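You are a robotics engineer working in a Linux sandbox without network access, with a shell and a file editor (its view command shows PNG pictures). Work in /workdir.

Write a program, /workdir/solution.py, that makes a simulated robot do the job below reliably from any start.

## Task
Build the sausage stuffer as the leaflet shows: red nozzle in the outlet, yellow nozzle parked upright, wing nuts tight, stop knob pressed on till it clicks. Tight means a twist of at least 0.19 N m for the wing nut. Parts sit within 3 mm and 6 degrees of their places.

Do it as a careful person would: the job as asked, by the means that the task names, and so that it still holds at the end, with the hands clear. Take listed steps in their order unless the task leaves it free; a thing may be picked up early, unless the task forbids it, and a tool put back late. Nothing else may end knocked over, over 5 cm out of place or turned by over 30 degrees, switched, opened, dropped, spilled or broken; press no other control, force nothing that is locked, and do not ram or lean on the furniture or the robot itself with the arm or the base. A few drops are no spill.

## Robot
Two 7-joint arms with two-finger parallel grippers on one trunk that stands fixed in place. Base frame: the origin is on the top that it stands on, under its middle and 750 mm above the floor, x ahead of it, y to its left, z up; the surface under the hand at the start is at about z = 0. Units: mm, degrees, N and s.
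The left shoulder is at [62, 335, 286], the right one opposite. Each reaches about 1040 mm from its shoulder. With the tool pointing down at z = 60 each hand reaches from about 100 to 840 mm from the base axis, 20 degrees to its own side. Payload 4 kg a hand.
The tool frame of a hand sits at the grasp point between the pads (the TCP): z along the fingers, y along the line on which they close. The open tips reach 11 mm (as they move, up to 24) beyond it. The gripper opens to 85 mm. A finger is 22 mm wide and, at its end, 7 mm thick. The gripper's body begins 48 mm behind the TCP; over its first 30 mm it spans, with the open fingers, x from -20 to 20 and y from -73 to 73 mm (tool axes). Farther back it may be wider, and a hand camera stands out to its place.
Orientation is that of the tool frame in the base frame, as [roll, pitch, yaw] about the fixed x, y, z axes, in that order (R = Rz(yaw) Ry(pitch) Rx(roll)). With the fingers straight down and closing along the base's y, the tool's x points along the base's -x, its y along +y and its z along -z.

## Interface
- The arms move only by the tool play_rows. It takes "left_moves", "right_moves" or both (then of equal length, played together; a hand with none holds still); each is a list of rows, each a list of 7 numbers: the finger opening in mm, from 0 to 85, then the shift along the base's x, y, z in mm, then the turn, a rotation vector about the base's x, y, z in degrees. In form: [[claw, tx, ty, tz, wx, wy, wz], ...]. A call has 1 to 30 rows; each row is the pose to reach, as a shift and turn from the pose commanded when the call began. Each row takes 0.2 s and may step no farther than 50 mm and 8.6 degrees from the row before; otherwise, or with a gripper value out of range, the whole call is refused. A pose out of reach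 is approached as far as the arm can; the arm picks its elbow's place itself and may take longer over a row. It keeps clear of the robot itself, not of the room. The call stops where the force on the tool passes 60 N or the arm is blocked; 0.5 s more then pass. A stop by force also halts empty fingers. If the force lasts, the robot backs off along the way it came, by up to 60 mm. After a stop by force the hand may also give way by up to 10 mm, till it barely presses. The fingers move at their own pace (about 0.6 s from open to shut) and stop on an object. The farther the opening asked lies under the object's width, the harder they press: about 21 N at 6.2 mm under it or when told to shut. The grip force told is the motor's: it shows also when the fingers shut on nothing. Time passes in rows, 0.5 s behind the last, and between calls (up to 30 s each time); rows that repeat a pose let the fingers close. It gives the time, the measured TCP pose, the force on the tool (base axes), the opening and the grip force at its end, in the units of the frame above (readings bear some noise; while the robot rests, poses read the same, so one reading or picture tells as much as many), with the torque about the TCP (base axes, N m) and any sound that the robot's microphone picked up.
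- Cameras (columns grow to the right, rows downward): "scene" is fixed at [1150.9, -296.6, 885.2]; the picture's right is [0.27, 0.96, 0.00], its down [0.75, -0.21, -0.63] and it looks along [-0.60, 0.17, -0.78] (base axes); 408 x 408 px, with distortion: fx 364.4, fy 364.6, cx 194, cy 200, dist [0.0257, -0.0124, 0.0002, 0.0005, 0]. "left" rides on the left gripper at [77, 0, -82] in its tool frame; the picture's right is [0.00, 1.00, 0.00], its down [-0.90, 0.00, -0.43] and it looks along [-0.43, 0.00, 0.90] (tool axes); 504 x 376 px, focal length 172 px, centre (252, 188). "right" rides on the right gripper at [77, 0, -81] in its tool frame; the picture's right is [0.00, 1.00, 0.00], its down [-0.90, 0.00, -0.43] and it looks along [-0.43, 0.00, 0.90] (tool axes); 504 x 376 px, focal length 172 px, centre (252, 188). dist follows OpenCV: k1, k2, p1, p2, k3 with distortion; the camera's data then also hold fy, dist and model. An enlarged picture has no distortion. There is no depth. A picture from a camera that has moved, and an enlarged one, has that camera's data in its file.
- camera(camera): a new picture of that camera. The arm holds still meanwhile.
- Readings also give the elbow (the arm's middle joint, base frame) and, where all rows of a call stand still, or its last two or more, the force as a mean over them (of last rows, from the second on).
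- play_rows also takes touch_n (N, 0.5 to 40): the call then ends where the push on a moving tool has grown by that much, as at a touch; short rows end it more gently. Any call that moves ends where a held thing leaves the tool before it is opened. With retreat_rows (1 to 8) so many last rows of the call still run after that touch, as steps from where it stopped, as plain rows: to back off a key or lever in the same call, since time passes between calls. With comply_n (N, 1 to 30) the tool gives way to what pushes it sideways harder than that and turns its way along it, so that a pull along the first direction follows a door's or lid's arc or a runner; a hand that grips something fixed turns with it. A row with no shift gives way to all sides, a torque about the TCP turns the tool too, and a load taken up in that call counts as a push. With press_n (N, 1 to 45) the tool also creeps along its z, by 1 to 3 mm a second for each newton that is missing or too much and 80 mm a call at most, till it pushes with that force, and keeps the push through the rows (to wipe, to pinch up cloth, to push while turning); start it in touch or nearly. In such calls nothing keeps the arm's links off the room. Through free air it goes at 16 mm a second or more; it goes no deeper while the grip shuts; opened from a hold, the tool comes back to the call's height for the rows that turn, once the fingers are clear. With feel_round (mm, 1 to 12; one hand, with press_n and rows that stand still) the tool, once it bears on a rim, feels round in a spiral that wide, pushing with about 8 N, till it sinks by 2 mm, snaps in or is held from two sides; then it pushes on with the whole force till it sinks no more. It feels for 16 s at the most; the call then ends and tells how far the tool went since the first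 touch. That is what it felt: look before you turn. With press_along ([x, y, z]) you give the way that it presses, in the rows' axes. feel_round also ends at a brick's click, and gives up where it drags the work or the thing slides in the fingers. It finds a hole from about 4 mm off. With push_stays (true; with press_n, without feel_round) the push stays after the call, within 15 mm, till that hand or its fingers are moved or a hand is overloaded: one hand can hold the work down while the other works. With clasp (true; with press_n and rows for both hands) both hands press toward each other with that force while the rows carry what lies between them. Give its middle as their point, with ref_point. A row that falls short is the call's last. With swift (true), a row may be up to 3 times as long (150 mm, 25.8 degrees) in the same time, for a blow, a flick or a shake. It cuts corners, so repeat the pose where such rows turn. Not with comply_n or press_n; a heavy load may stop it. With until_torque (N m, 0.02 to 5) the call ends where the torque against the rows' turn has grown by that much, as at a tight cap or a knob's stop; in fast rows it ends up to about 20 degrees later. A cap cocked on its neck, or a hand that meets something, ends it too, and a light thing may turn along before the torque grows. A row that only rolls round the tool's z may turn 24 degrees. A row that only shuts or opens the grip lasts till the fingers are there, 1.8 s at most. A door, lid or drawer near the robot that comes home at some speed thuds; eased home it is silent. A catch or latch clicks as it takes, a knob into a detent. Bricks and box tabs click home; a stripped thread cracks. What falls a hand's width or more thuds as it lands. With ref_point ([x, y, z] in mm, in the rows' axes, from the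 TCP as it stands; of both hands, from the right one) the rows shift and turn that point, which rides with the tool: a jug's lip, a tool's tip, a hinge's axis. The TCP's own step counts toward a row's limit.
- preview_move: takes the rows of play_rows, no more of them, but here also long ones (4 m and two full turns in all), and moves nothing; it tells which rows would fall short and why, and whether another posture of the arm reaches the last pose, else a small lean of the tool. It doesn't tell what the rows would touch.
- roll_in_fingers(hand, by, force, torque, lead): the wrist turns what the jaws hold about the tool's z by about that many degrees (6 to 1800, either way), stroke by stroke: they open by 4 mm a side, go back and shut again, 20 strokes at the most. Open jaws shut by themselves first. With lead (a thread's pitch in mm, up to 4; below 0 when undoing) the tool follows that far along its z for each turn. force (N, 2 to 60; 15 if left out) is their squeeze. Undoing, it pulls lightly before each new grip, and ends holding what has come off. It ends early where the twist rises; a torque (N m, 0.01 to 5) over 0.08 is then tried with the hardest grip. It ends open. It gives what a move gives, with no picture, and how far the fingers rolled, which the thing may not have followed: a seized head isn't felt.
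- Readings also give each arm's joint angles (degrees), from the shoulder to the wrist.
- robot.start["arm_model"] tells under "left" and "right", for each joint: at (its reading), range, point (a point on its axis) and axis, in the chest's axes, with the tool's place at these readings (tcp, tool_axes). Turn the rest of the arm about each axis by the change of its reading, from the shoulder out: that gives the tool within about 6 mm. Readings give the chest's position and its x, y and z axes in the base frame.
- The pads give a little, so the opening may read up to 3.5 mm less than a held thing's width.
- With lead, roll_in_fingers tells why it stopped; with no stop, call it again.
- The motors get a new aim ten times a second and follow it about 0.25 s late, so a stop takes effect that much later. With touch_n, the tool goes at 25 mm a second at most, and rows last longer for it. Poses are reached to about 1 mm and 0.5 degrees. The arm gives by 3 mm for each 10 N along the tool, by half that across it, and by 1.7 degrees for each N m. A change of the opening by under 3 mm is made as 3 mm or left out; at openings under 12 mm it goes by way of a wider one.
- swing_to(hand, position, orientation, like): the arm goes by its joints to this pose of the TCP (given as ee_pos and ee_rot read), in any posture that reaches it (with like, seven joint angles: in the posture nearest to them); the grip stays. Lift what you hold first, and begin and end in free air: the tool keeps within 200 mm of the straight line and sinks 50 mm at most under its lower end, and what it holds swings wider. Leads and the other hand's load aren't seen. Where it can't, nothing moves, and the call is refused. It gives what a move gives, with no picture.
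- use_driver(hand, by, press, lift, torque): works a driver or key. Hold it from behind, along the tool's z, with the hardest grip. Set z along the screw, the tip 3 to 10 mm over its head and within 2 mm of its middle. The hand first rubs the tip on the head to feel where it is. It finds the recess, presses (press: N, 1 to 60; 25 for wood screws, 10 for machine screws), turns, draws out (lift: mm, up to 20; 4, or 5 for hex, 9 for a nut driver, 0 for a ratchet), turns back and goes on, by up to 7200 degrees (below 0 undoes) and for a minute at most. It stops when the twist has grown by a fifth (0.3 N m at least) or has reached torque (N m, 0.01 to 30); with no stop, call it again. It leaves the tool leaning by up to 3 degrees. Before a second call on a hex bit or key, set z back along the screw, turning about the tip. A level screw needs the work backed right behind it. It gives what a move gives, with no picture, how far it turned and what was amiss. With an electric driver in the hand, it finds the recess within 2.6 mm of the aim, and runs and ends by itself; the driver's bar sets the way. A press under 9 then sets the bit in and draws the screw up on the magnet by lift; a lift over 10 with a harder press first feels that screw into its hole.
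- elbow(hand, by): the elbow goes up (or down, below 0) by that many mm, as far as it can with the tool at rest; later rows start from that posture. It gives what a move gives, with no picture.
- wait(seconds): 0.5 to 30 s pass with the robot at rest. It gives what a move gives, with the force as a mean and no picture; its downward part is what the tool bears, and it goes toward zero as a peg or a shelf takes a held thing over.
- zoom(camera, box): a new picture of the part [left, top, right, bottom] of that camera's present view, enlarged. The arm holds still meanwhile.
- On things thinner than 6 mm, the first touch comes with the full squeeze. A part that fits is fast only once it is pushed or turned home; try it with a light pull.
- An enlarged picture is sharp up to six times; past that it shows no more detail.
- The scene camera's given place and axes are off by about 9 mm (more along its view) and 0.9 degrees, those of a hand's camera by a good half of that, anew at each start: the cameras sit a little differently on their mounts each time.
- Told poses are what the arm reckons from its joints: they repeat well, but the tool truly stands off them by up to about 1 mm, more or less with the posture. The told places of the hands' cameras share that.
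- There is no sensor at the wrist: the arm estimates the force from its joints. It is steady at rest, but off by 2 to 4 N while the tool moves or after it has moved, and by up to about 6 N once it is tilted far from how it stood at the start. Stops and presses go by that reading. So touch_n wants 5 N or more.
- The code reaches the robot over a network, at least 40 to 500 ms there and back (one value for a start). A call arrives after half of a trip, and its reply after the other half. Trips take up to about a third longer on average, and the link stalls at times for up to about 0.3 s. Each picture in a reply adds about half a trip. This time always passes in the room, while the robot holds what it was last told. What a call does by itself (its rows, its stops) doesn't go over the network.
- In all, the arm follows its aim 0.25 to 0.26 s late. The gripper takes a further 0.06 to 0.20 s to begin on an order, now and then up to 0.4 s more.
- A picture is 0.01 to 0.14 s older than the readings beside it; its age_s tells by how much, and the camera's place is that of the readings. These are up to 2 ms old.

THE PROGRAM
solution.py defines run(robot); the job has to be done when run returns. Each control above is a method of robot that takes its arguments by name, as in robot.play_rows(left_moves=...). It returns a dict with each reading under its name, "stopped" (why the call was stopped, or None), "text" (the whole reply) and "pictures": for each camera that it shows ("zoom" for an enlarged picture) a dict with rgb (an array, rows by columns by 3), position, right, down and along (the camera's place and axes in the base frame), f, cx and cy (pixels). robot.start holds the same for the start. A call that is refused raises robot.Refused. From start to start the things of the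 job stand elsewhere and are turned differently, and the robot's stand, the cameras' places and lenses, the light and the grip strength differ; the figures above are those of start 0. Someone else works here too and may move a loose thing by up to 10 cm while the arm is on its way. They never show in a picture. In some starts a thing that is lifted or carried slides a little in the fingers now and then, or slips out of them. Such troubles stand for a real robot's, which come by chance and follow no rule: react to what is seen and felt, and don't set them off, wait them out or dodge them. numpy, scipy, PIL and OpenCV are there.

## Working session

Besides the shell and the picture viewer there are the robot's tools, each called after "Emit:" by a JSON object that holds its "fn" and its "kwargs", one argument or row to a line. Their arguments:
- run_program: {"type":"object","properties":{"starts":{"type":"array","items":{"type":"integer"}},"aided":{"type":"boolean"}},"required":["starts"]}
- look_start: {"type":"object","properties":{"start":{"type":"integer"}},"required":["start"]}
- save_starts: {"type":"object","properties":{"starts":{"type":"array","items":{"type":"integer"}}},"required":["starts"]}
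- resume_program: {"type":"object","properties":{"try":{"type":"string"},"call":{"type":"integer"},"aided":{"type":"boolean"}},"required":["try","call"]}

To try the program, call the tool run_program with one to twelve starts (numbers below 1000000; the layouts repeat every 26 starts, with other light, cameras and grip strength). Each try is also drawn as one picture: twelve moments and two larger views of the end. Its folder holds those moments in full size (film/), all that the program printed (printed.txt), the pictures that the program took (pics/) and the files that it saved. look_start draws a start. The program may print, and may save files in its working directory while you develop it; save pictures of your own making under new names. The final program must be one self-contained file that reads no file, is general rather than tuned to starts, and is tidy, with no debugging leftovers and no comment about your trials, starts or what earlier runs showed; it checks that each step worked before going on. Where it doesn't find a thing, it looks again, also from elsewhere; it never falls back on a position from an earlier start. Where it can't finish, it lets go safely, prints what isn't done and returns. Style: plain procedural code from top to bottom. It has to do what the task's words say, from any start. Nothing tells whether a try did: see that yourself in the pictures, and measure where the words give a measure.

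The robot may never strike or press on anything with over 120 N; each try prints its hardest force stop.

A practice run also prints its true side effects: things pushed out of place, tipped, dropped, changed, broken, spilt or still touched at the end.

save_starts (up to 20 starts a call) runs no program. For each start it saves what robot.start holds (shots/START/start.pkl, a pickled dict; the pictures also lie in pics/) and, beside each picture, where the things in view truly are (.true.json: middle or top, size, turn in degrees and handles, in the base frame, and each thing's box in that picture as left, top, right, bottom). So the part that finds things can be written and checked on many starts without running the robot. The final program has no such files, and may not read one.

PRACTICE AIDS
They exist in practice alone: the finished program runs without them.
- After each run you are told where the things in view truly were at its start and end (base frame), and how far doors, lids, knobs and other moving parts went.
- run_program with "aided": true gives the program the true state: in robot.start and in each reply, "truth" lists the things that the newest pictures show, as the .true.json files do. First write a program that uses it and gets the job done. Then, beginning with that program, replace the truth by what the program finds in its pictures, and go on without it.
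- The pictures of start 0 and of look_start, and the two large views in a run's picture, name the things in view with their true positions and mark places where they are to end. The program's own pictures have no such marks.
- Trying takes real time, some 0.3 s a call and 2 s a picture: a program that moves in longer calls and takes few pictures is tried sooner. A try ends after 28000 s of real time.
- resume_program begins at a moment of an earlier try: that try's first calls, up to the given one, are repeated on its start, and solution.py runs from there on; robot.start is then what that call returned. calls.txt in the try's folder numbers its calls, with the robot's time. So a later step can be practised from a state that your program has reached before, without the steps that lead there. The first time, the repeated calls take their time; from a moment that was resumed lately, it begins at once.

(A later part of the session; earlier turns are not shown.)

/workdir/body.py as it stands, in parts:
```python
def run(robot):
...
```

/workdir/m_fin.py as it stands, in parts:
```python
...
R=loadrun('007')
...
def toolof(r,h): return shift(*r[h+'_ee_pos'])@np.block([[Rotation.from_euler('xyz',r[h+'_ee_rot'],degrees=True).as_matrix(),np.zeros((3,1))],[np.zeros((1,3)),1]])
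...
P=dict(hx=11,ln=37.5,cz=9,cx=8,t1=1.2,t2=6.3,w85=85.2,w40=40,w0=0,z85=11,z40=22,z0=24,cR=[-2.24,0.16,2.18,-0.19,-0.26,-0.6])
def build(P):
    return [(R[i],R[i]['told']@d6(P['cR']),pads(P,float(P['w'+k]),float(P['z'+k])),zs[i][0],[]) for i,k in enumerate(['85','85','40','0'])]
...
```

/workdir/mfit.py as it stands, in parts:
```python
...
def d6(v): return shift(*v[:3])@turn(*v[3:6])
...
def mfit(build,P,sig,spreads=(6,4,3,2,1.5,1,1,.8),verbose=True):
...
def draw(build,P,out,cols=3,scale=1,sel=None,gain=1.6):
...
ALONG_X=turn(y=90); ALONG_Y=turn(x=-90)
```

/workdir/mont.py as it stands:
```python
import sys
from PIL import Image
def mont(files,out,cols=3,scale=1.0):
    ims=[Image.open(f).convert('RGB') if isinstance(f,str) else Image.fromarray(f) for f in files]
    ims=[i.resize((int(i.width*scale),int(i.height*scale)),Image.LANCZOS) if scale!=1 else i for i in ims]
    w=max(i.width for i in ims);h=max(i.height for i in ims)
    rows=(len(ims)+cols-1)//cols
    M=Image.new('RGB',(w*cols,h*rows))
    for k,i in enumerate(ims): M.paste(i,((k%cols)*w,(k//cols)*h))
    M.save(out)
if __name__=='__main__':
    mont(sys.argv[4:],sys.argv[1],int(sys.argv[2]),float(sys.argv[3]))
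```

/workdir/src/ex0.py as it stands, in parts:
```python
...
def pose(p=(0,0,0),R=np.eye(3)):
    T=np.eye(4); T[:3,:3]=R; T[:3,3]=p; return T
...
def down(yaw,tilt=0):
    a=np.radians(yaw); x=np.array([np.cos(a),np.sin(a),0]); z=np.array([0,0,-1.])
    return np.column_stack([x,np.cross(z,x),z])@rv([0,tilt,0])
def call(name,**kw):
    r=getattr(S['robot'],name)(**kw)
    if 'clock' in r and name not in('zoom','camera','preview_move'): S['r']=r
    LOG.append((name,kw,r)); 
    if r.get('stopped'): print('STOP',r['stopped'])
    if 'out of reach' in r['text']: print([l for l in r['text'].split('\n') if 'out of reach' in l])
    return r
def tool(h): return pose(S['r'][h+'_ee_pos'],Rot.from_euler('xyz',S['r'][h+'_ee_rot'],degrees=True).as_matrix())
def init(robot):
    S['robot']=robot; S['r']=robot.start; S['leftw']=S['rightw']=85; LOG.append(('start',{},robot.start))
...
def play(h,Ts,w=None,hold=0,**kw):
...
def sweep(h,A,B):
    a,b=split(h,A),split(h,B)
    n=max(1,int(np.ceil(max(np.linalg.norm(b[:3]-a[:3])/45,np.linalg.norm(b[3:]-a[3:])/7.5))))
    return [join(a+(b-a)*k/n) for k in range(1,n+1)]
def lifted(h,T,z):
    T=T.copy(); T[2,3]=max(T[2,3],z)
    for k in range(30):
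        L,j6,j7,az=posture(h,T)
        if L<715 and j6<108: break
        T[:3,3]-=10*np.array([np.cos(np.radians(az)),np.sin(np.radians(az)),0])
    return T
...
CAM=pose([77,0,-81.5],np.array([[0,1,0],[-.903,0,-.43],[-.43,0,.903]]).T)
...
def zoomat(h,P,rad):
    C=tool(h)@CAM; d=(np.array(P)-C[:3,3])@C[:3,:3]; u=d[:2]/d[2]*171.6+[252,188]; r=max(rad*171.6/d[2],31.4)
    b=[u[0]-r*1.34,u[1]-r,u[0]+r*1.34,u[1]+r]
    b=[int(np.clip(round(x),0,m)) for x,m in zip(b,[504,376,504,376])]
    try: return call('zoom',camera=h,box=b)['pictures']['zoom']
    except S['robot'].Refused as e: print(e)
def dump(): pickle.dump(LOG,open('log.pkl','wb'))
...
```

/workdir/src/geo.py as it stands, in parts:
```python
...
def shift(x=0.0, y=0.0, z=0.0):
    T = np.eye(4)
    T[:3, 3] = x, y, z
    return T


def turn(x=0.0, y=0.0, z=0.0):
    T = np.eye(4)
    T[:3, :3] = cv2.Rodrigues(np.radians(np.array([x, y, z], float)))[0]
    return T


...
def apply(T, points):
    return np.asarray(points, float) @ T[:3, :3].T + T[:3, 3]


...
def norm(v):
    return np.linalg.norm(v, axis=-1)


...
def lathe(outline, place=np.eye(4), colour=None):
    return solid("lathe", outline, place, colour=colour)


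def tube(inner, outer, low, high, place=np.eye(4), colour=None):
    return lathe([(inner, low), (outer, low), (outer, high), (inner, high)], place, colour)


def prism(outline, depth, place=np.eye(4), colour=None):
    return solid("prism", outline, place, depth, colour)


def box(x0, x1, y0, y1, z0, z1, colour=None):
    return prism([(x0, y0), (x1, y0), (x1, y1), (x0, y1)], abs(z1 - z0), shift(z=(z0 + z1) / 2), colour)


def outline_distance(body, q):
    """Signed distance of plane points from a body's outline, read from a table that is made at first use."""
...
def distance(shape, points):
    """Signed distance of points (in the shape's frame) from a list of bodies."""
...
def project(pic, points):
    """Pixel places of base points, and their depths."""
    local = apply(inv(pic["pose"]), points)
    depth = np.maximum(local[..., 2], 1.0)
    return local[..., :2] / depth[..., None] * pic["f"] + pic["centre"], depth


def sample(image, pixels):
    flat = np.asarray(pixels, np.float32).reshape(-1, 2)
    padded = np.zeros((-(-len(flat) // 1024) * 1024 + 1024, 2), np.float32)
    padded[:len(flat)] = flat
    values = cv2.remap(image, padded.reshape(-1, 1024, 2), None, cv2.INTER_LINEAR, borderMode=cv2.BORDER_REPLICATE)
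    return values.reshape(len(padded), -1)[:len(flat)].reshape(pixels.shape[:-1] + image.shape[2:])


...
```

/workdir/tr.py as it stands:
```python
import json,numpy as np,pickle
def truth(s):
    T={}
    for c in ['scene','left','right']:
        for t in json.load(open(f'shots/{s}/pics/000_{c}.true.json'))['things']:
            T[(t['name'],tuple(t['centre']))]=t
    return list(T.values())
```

View /tmp/b.png

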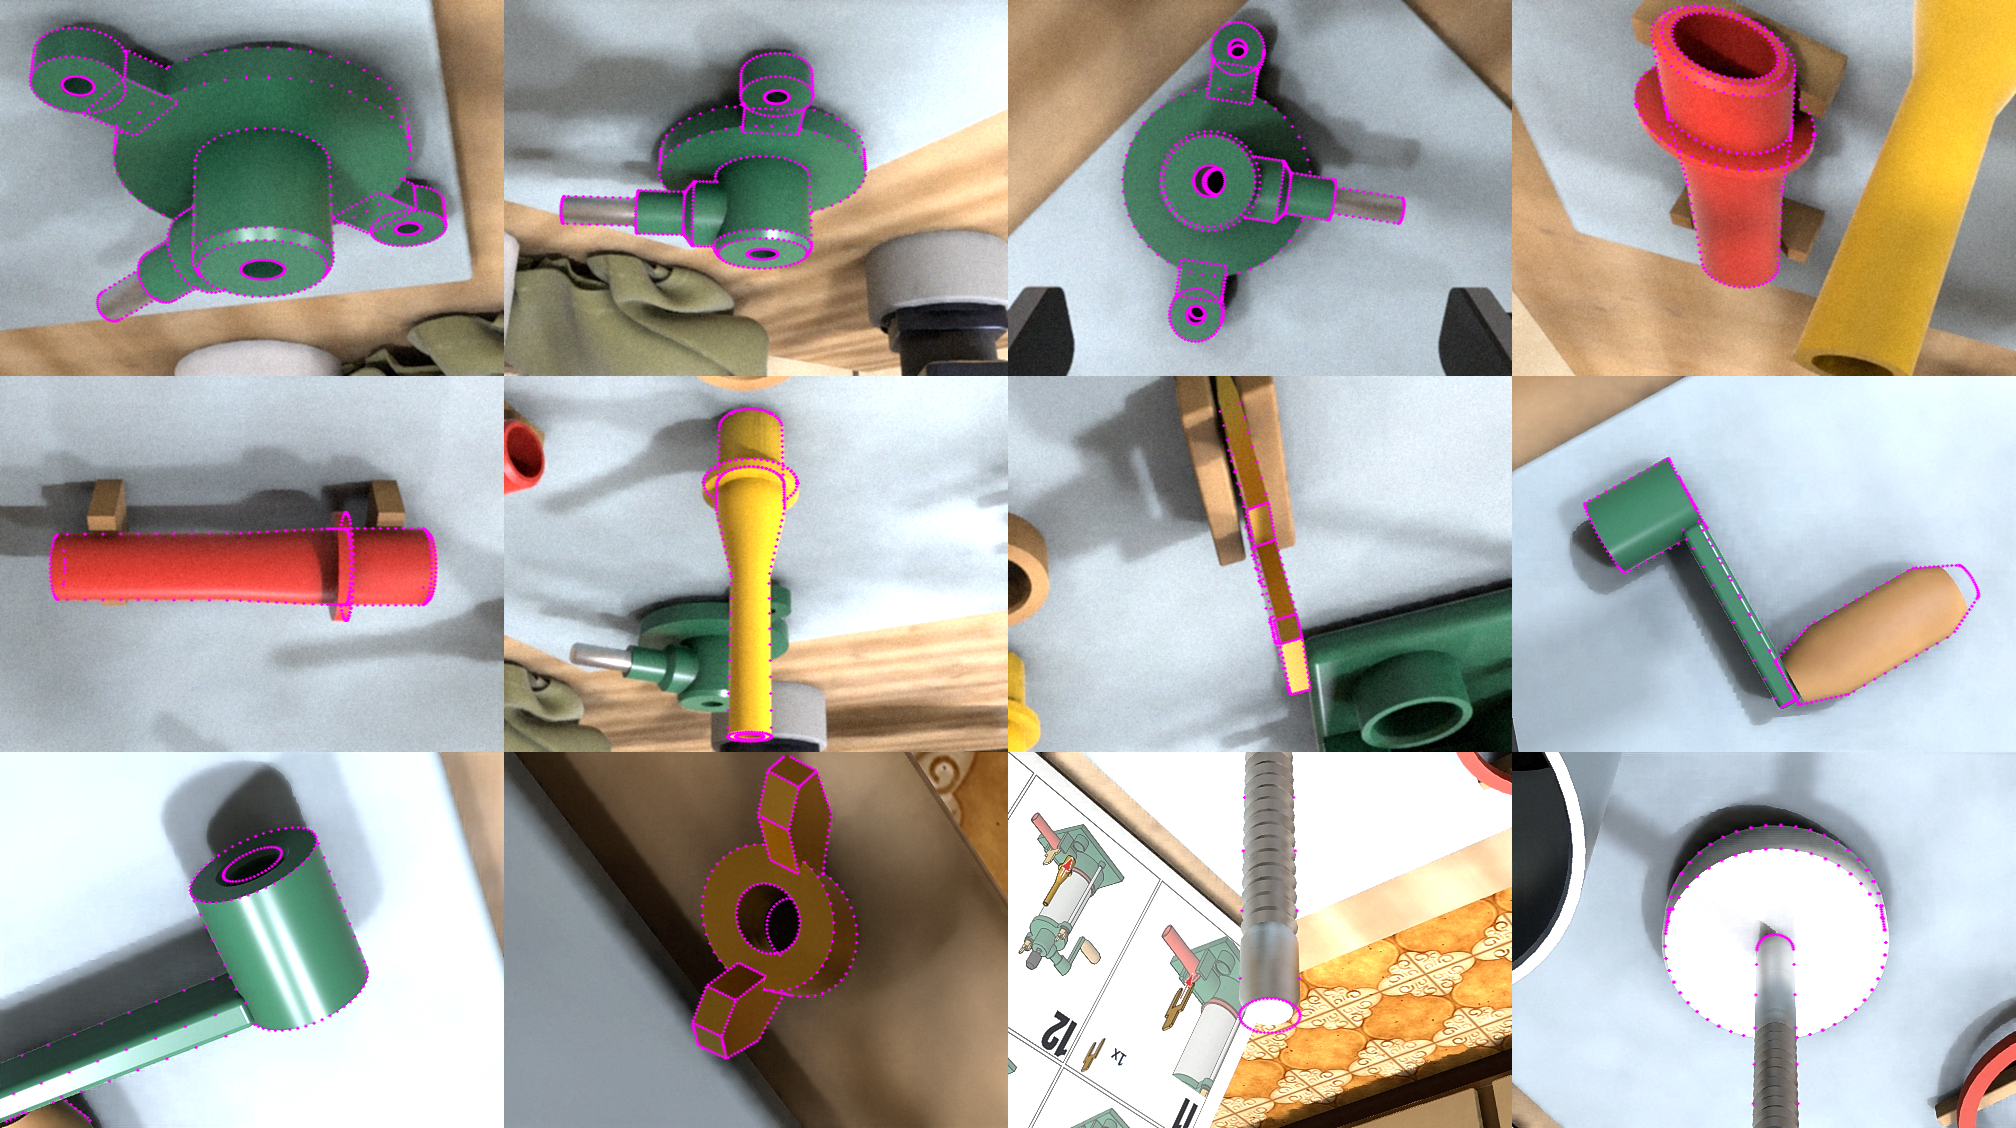

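```bash
cd /workdir; python3 - <<'E'
s=open('t.py').read()
head=s[:s.index("PH.update")].replace("first=(10,7,5,3)","first=(5,3,2)").replace("(3,3,2,2,1.5,1,1)","(1.5,1.5,1.5,1,1,1)")
open('mrun.py','w').write(head)
E
cat > t.py <<'E'
from mrun import *
PR.update(f0=24.5,f1=27.5,sr=11.7,r1=11.8,r2=10.4,r3=10.2,fr=16.5,i0=8.7,c=1.5,z1=35,T=[0,0,-.8,0,0,0])
run('red',PR,red,lambda P:at(338,278,33.5,135)@ALONG_X@shift(z=-57.5)@d6(P['T']),[(N[4],'cL',0),(N[5],'cL',1),(L[9],'cL',2)],Ts=[1,2,2,1,1,0],first=(2,))
PY.update(f0=24.5,f1=27.5,r3=6.3,z1=35,sr=11.7,r1=11.8,r2=6.5,z2=61)
run('yellow',PY,red,lambda P:at(392,160,12)@d6(P['T']),[(N[7],'cL',0),(L[11],'cL',1)],Ts=[2,2,0,0,0,0],first=(2,))
def crank(P):
    g=G(P); return [lathe([(g('bi'),2),(g('bo'),0),(g('hr'),0),(g('hr'),g('hl')),(g('bi'),g('hl'))]),box(8,g('ax'),-g('aw'),g('aw'),g('a0'),g('a1')),lathe([(0,g('a1')),(g('k0'),g('a1')),(g('k1'),g('kz1')),(g('k2'),g('kz2')),(g('k3'),g('ke')),(0,g('ke'))],shift(g('kx')))]
PC.update(bi=6.2,bo=7.8,hl=30.4,ax=74.5,aw=7.6,a0=23.6,a1=29.1,k0=7.9,k1=12.6,kz1=44.3,k2=12.3,kz2=82.8,k3=8,kx=69.4,ke=92,T=[-2.75,1.06,3.78,-.4,.5,-.6])
run('crank',PC,crank,lambda P:at(732,-137,25,135)@turn(y=-90)@turn(z=90)@shift(-31.5,0,-48)@d6(P['T']),[(R[13],'cR',0),(N[14],'cR',1),(N[15],'cR',1)],Ts=[2,1,2,2,2,2])
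def piston(P):
    g=G(P); return [lathe([(0,0),(35,0),(36.5,2),(g('r'),g('h1')),(g('r2'),g('h')),(0,g('h'))]),lathe([(0,14),(g('rr'),14),(g('rr'),g('rz')),(g('rt'),184),(0,184)])]
run('piston',dict(r=36.5,h1=12,r2=35,h=14,rr=6,rz=182,rt=4.6,T=[0,-1,0,0,0,0]),piston,lambda P:at(634,-244,12)@d6(P['T']),[(N[11],'cR',0),(N[10],'cR',0),(N[9],'cR',0)],Ts=[2,2,0,0,0,0],first=(2,))
draw(lambda _:sum([b(P) for b,P in OUT],[]),{},'/tmp/b.png',3,1,gain=1.1,sel=[1,8,9])
import m_fin
log=pickle.load(open('runs/008_start2/log.pkl','rb')); last=[r for n,k,r in log if 'right_width' in r][-1]; T=m_fin.toolof(last,'right')
ims=[]
for p in N[18:21]:
    yy,zz=np.meshgrid(np.arange(-84,84,1/3),np.arange(-90,35,1/3)); p=dict(p,pose=p['told']@d6(B['cL']))
    im=np.clip(sample(p['rgb'],project(p,apply(T,np.stack([0*yy,yy,zz],-1)))[0])*2.5,0,255).astype(np.uint8)
    for y in range(-80,81,20): im[:,(y+84)*3]=(255,0,0)
    for z in range(-80,35,20): im[(z+90)*3]=(255,0,0) if z else (0,255,0)
    ims.append(im)
from mont import mont
b=np.array(Image.open('/tmp/b.png')); mont([b[:,:504],b[:,504:1008],b[:,1008:]]+ims,'/tmp/b.png',3)
E
python3 t.py | sed 's/~[0-9.]*//g; s/v[0-9]=[^;]*; //g'
```

```text
red
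q 0.61 rms 0.52
T=[-0.38, 0.26, -1.19, 0.01, 0.07, 0.0]; i0=8.69; sr=11.91; c=1.67; f0=25.66; fr=16.65; f1=25.75; r1=11.62; z1=34.87; r2=10.43; z2=59.95; r3=10.14; i1=8.05
yellow
q 0.77 rms 0.48
T=[-0.46, -0.75, 0.0, 0.0, 0.0, 0.0]; i0=8.0; sr=11.68; c=0.8; f0=25.28; fr=16.94; f1=29.2; r1=11.77; z1=36.42; r2=6.23; z2=61.7; r3=6.74; i1=4.23
crank
q 0.82 rms 0.31
T=[-2.94, 1.59, 4.05, -0.28, 0.22, -0.23]; hr=13.02; hl=30.38; ax=75.67; aw=7.68; a0=23.44; a1=28.9; k0=7.78; k1=12.6; kz1=43.88; k2=12.45; kz2=82.31; k3=8.59; kx=69.96; bi=6.43; bo=7.49; ke=90.07
piston
q 0.88 rms 0.27
T=[-0.25, -0.56, 0.0, 0.0, 0.0, 0.0]; r=36.43; h1=12.34; r2=35.16; h=14.92; rr=5.9; rz=181.4; rt=4.47
```

View /tmp/b.png

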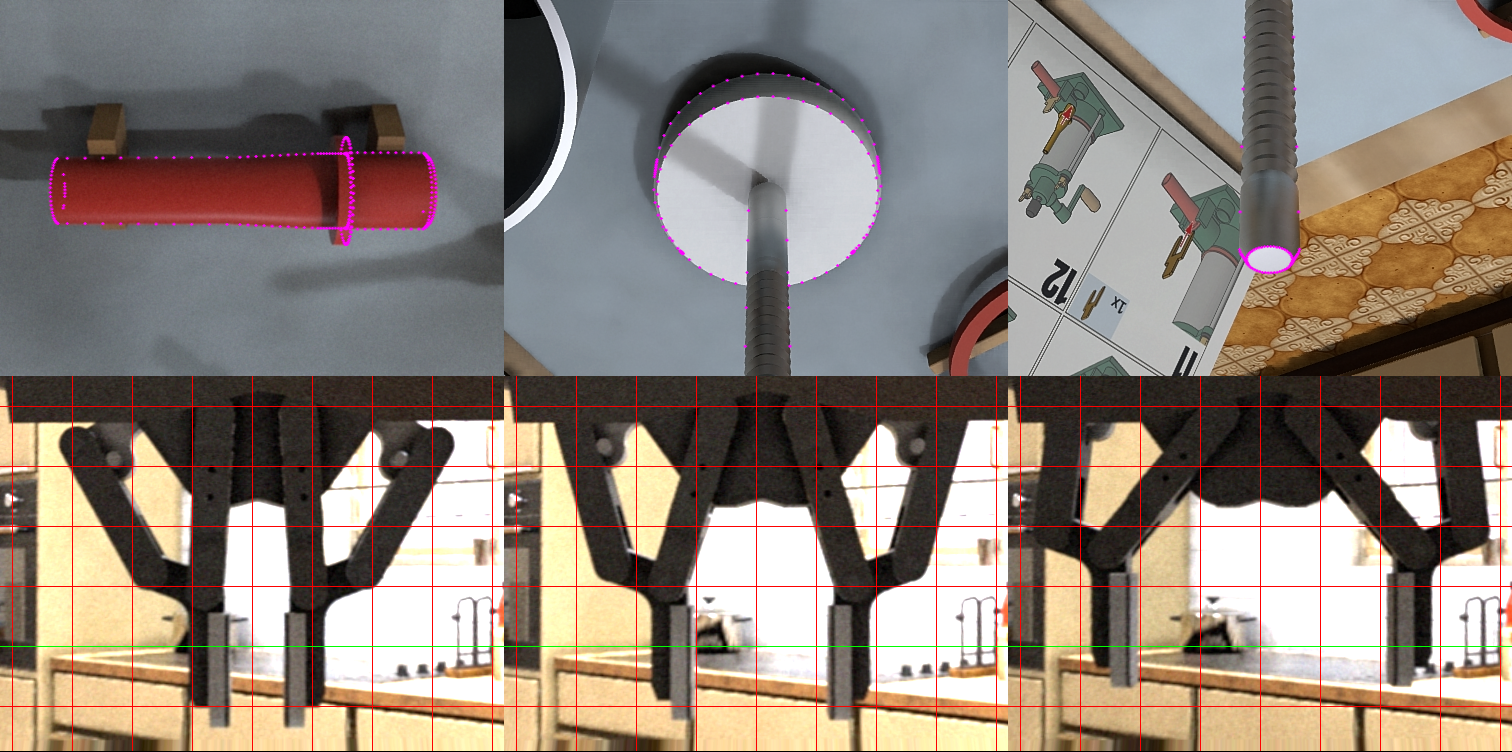

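```bash
cd /workdir
cat > src/parts.py <<'E'


# ---------------------------------------------------------------- the parts, each in its own frame

ALONG_X = turn(y=90)
ROD_Y, ROD_TOP, BOARD_THICK = 66.0, 200.6, 12.0
OUTLET_X, OUTLET_Z = 85.1, 35.0


def mirrored(half):
    return half + [(-x, y) for x, y in half[::-1]]


def nozzle(taper_end, tip_outer, tip_inner, colour):
    return [lathe([(8.7, 0), (10.3, 0), (11.7, 1.5), (11.7, 25), (16.6, 25), (16.6, 29), (11.7, 29), (11.7, 36),
                   (tip_outer, taper_end), (tip_outer, 115), (tip_inner, 115), (tip_inner, taper_end), (8.7, 36)],
                  colour=colour)]


def both_sides(make):
    return [body for side in (-1, 1) for body in make(side)]


UPRIGHT_PLATE = turn(z=90) @ turn(x=90)
SHAPES = {
    "bed": [box(-59.6, 101.4, -84.6, 84.6, 0, 11, "green"), tube(0, 46, 11, 49, colour="green"),
            lathe([(0, 49), (36.35, 49), (36.35, 58.6), (34.3, 62.2), (0, 62.2)]), tube(0, 11.9, 62.15, 62.25),
            lathe([(11.9, 44.5), (20.1, 44.5), (20.1, OUTLET_X), (13.8, OUTLET_X), (11.9, OUTLET_X - 2)],
                  shift(z=OUTLET_Z) @ ALONG_X, "green"),
            tube(12.6, 16.7, 11, 27, shift(72.5, -60.2), "green")]
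    + both_sides(lambda s: [tube(0, 7.8, 11, 17, shift(y=s * ROD_Y), "green"),
                            box(78.6, 99.7, s * 25.1, s * 29.8, 11, 49.1, "green"),
                            box(95.7, 99.7, s * 18.7, s * 25.1, 11, 49.1, "green")]),
    "rod": [lathe([(0, 17), (3.9, 17), (3.9, 177), (3.9, ROD_TOP - 1.2), (3.1, ROD_TOP), (0, ROD_TOP)])],
    "board": [box(-430, 450, -215, 125, -BOARD_THICK, 0)],
    "holders": [box(-393, -387, -93, 3, 0, 8), box(-357, -351, -93, 3, 0, 8), tube(12.5, 17, 0, 14, shift(171, -170)),
                box(100, 106, -198, -142, 0, 16), box(111, 117, -198, -142, 0, 16),
                box(278, 286, -173, -138, 0, 14), box(365, 373, -173, -138, 0, 14),
                tube(0, 6, 0, 8, shift(-125, -170)), tube(0, 3.3, 8, 17, shift(-125, -170)),
                tube(0, 6, 0, 8, shift(-70, -170)), tube(0, 3.3, 8, 17, shift(-70, -170))],
    "leaflet": [prism([(-96.5, 0), (96.5, 0), (0, 265)], 420, UPRIGHT_PLATE, "white")],
    "gasket": [tube(37, 43, 0, 6, colour="red")],
    "barrel": [tube(37.55, 40, 0, 120)],
    "piston": [lathe([(0, 0), (35, 0), (36.5, 2.5), (36.5, 12.3), (35.1, 15), (0, 15)], colour="white"),
               lathe([(0, 15), (5.9, 15), (5.9, 181.5), (4.5, 184), (0, 184)])],
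    "head": [tube(6.5, 36, 0, 6), tube(6.5, 46, 6, 16, colour="green"),
             lathe([(6.5, 16), (21, 16), (21, 49), (19, 52), (6.5, 52)], colour="green"),
             lathe([(0, 15), (14, 15), (14, 30), (9.2, 34), (9.2, 54), (0, 54)], shift(z=34) @ turn(y=-90), "green"),
             lathe([(0, 54), (5.9, 54), (5.9, 84.4), (5, 85.6), (0, 85.6)], shift(z=34) @ turn(y=-90))]
    + both_sides(lambda s: [tube(4.45, 13, 6, 16, shift(y=s * ROD_Y), "green"),
                            box(-11, 11, s * 43, s * 60, 6, 16, "green")]),
    "washer": [tube(4.5, 11.5, 0, 4, colour="black")],
    "nut": [tube(4.3, 9, 0, 12, colour="brass")]
    + both_sides(lambda s: [prism([(s * 8, 2.6), (s * 16, 7), (s * 19, 17), (s * 16, 21), (s * 11, 20), (s * 7, 12)],
                                  4, UPRIGHT_PLATE, "brass")]),
    "knob": [lathe([(6, 0), (13, 0), (13, 20), (10, 25), (0, 27), (0, 18), (6, 18)], colour="black")],
    "crank": [lathe([(6.4, 1.5), (7.5, 0), (13, 0), (13, 30.2), (6.4, 30.2)], colour="green"),
              box(9, 75.7, -7.7, 7.7, 23.4, 28.9, "green"),
              lathe([(0, 29), (7.8, 29), (12.5, 44), (12.5, 82), (8.6, 90), (0, 90)], shift(70))],
    "red nozzle": nozzle(60, 10.2, 8, "red"),
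    "yellow nozzle": nozzle(61, 6.5, 4.3, "yellow"),
    "fork": [prism(mirrored([(13, 36), (13, 0), (24, 0), (24, 46), (13, 46), (13, 66), (10, 70)]), 4, UPRIGHT_PLATE, "brass")],
}


def surface(shape, spacing):
    """Points spread over a shape's skin, with the colour of each."""
    points, colours = [], []
    for body in shape:
        a = body["outline"]
        rim = np.concatenate([np.linspace(p, q, int(norm(q - p) / spacing) + 1, endpoint=False)
                              for p, q in zip(a, np.roll(a, -1, 0))])
        if body["kind"] == "lathe":
            local = [(r * np.cos(t), r * np.sin(t), z) for r, z in rim
                     for t in np.linspace(0, 2 * np.pi, 4 * int(np.pi / 2 * r / spacing + 1), endpoint=False)]
        else:
            half = body["depth"] / 2
            grid = np.stack(np.meshgrid(*(np.arange(lo + spacing / 2, hi, spacing) for lo, hi in zip(a.min(0), a.max(0)))))
            cap = grid[:, outline_distance(body, grid) < 0].T
            local = [(x, y, z) for z in np.linspace(-half, half, int(2 * half / spacing) + 2) for x, y in rim]
            local += [(x, y, z) for z in (-half, half) for x, y in cap]
        points.append(apply(body["place"], local))
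        colours += [body["colour"] or ""] * len(local)
    points = np.concatenate(points)
    outside = distance(shape, points) > -0.6
    return points[outside], np.array(colours)[outside]


# ---------------------------------------------------------------- the hand

def tip_reach(width):
    """How far the finger tips stand beyond the TCP; they swing on links."""
    return np.sqrt(57.15 ** 2 - (width / 2 - 5.7) ** 2) - 32.5


@lru_cache(maxsize=64)
def pad_shape(width):
    tip = tip_reach(width)
    outline = mirrored([(11, tip - 37.5)] + [(6.3 + 4.7 * np.cos(a), tip - 4.7 + 4.7 * np.sin(a))
                                            for a in np.radians([0, 22.5, 45, 67.5, 90])])
    return both_sides(lambda s: [prism(outline, 1.6, shift(y=s * (width / 2 + 0.8)) @ turn(x=90)),
                                 prism(outline, 5.0, shift(y=s * (width / 2 + 4.1)) @ turn(x=90))])


@lru_cache(maxsize=64)
def link_shape(width):
    """What lies behind the pads: finger bones, links and palm."""
    h, tip = width / 2, tip_reach(width)
    outer = max(h + 32, 66)
    return both_sides(lambda s: [
        box(-8, 8, s * (h + 6.6), s * (h + 13), tip - 42, tip - 7),
        prism([(s * (h + 1), tip - 37), (s * (h + 13), tip - 38), (s * (h + 14), tip - 47), (s * 22, -85), (s * 5, -85),
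               (s * (h - 1), tip - 46)], 39, UPRIGHT_PLATE),
        prism([(s * (h + 10), tip - 41), (s * (h + 32), tip - 45), (s * outer, -72), (s * (outer - 8), -92), (s * 25, -92)],
              22, UPRIGHT_PLATE)]) + [prism(mirrored([(22, -48), (40, -76), (40, -92)]), 36, UPRIGHT_PLATE)]


WRIST_SHAPE = [lathe([(0, -78), (30, -78), (43, -100), (47, -142), (47, -340), (0, -340)]), box(20, 98, -22, 22, -150, -68)]


@lru_cache(maxsize=64)
def hand_points(width):
    return np.concatenate([surface(pad_shape(width)[1::2], 4)[0], surface(link_shape(width), 7)[0], surface(WRIST_SHAPE, 13)[0]])
E
sed -i '1s/^/from functools import lru_cache\n\n/' src/geo.py
cat > body.py <<'E'
def run(robot):
    init(robot)
    T=[t for t in robot.start['truth'] if t['name']=='stuffer bed'][0]
    bed=np.array(T['centre'])*[1,1,0]; B=lambda a,b,c: bed+a*u+b*v+c*z
    def zb(h,b): call('zoom',camera=h,box=b)
    def survey(h,uu,zs,vv=-45):
        R=down(45,12); T=pose(B(uu,vv,460)-R@CAM[:3,3],R)
        play(h,sweep(h,tool(h),lifted(h,T,0)),hold=1)
        for du in zs: zoomat(h,B(uu+du,-45,12),225)
    play('left',sweep('left',tool('left'),pose([300,400,400],down(60))))
    call('swing_to',hand='right',position=[400,-250,400],orientation=[180,0,30],like=[5,10,0,90,0,80,0])
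    survey('right',-280,[0])
    for y in(-46,46): zoomat('right',(tool('right')@[0,y,-6,1])[:3],24)
    survey('right',-20,[-230,230]); zoomat('right',B(0,0,60),115)
    play('right',sweep('right',tool('right'),pose([330,-420,420],down(20))))
    survey('left',250,[0]); zoomat('left',B(0,0,60),125)
    for y in(-46,46): zoomat('left',(tool('left')@[0,y,-6,1])[:3],24)
    sc=robot.start['pictures']['scene']; d=tool('left')[:3,3]+[0,0,120]-sc['position']; uu=np.array([d@sc['right'],d@sc['down']])/(d@sc['along'])*sc['f']+[sc['cx'],sc['cy']]
    try: zb('scene',[int(np.clip(x,0,408)) for x in (uu[0]-60,uu[1]-60,uu[0]+60,uu[1]+60)])
    except robot.Refused: pass
    dump()
E
cat src/ex0.py body.py > solution.py
```

```text
(no output)
```

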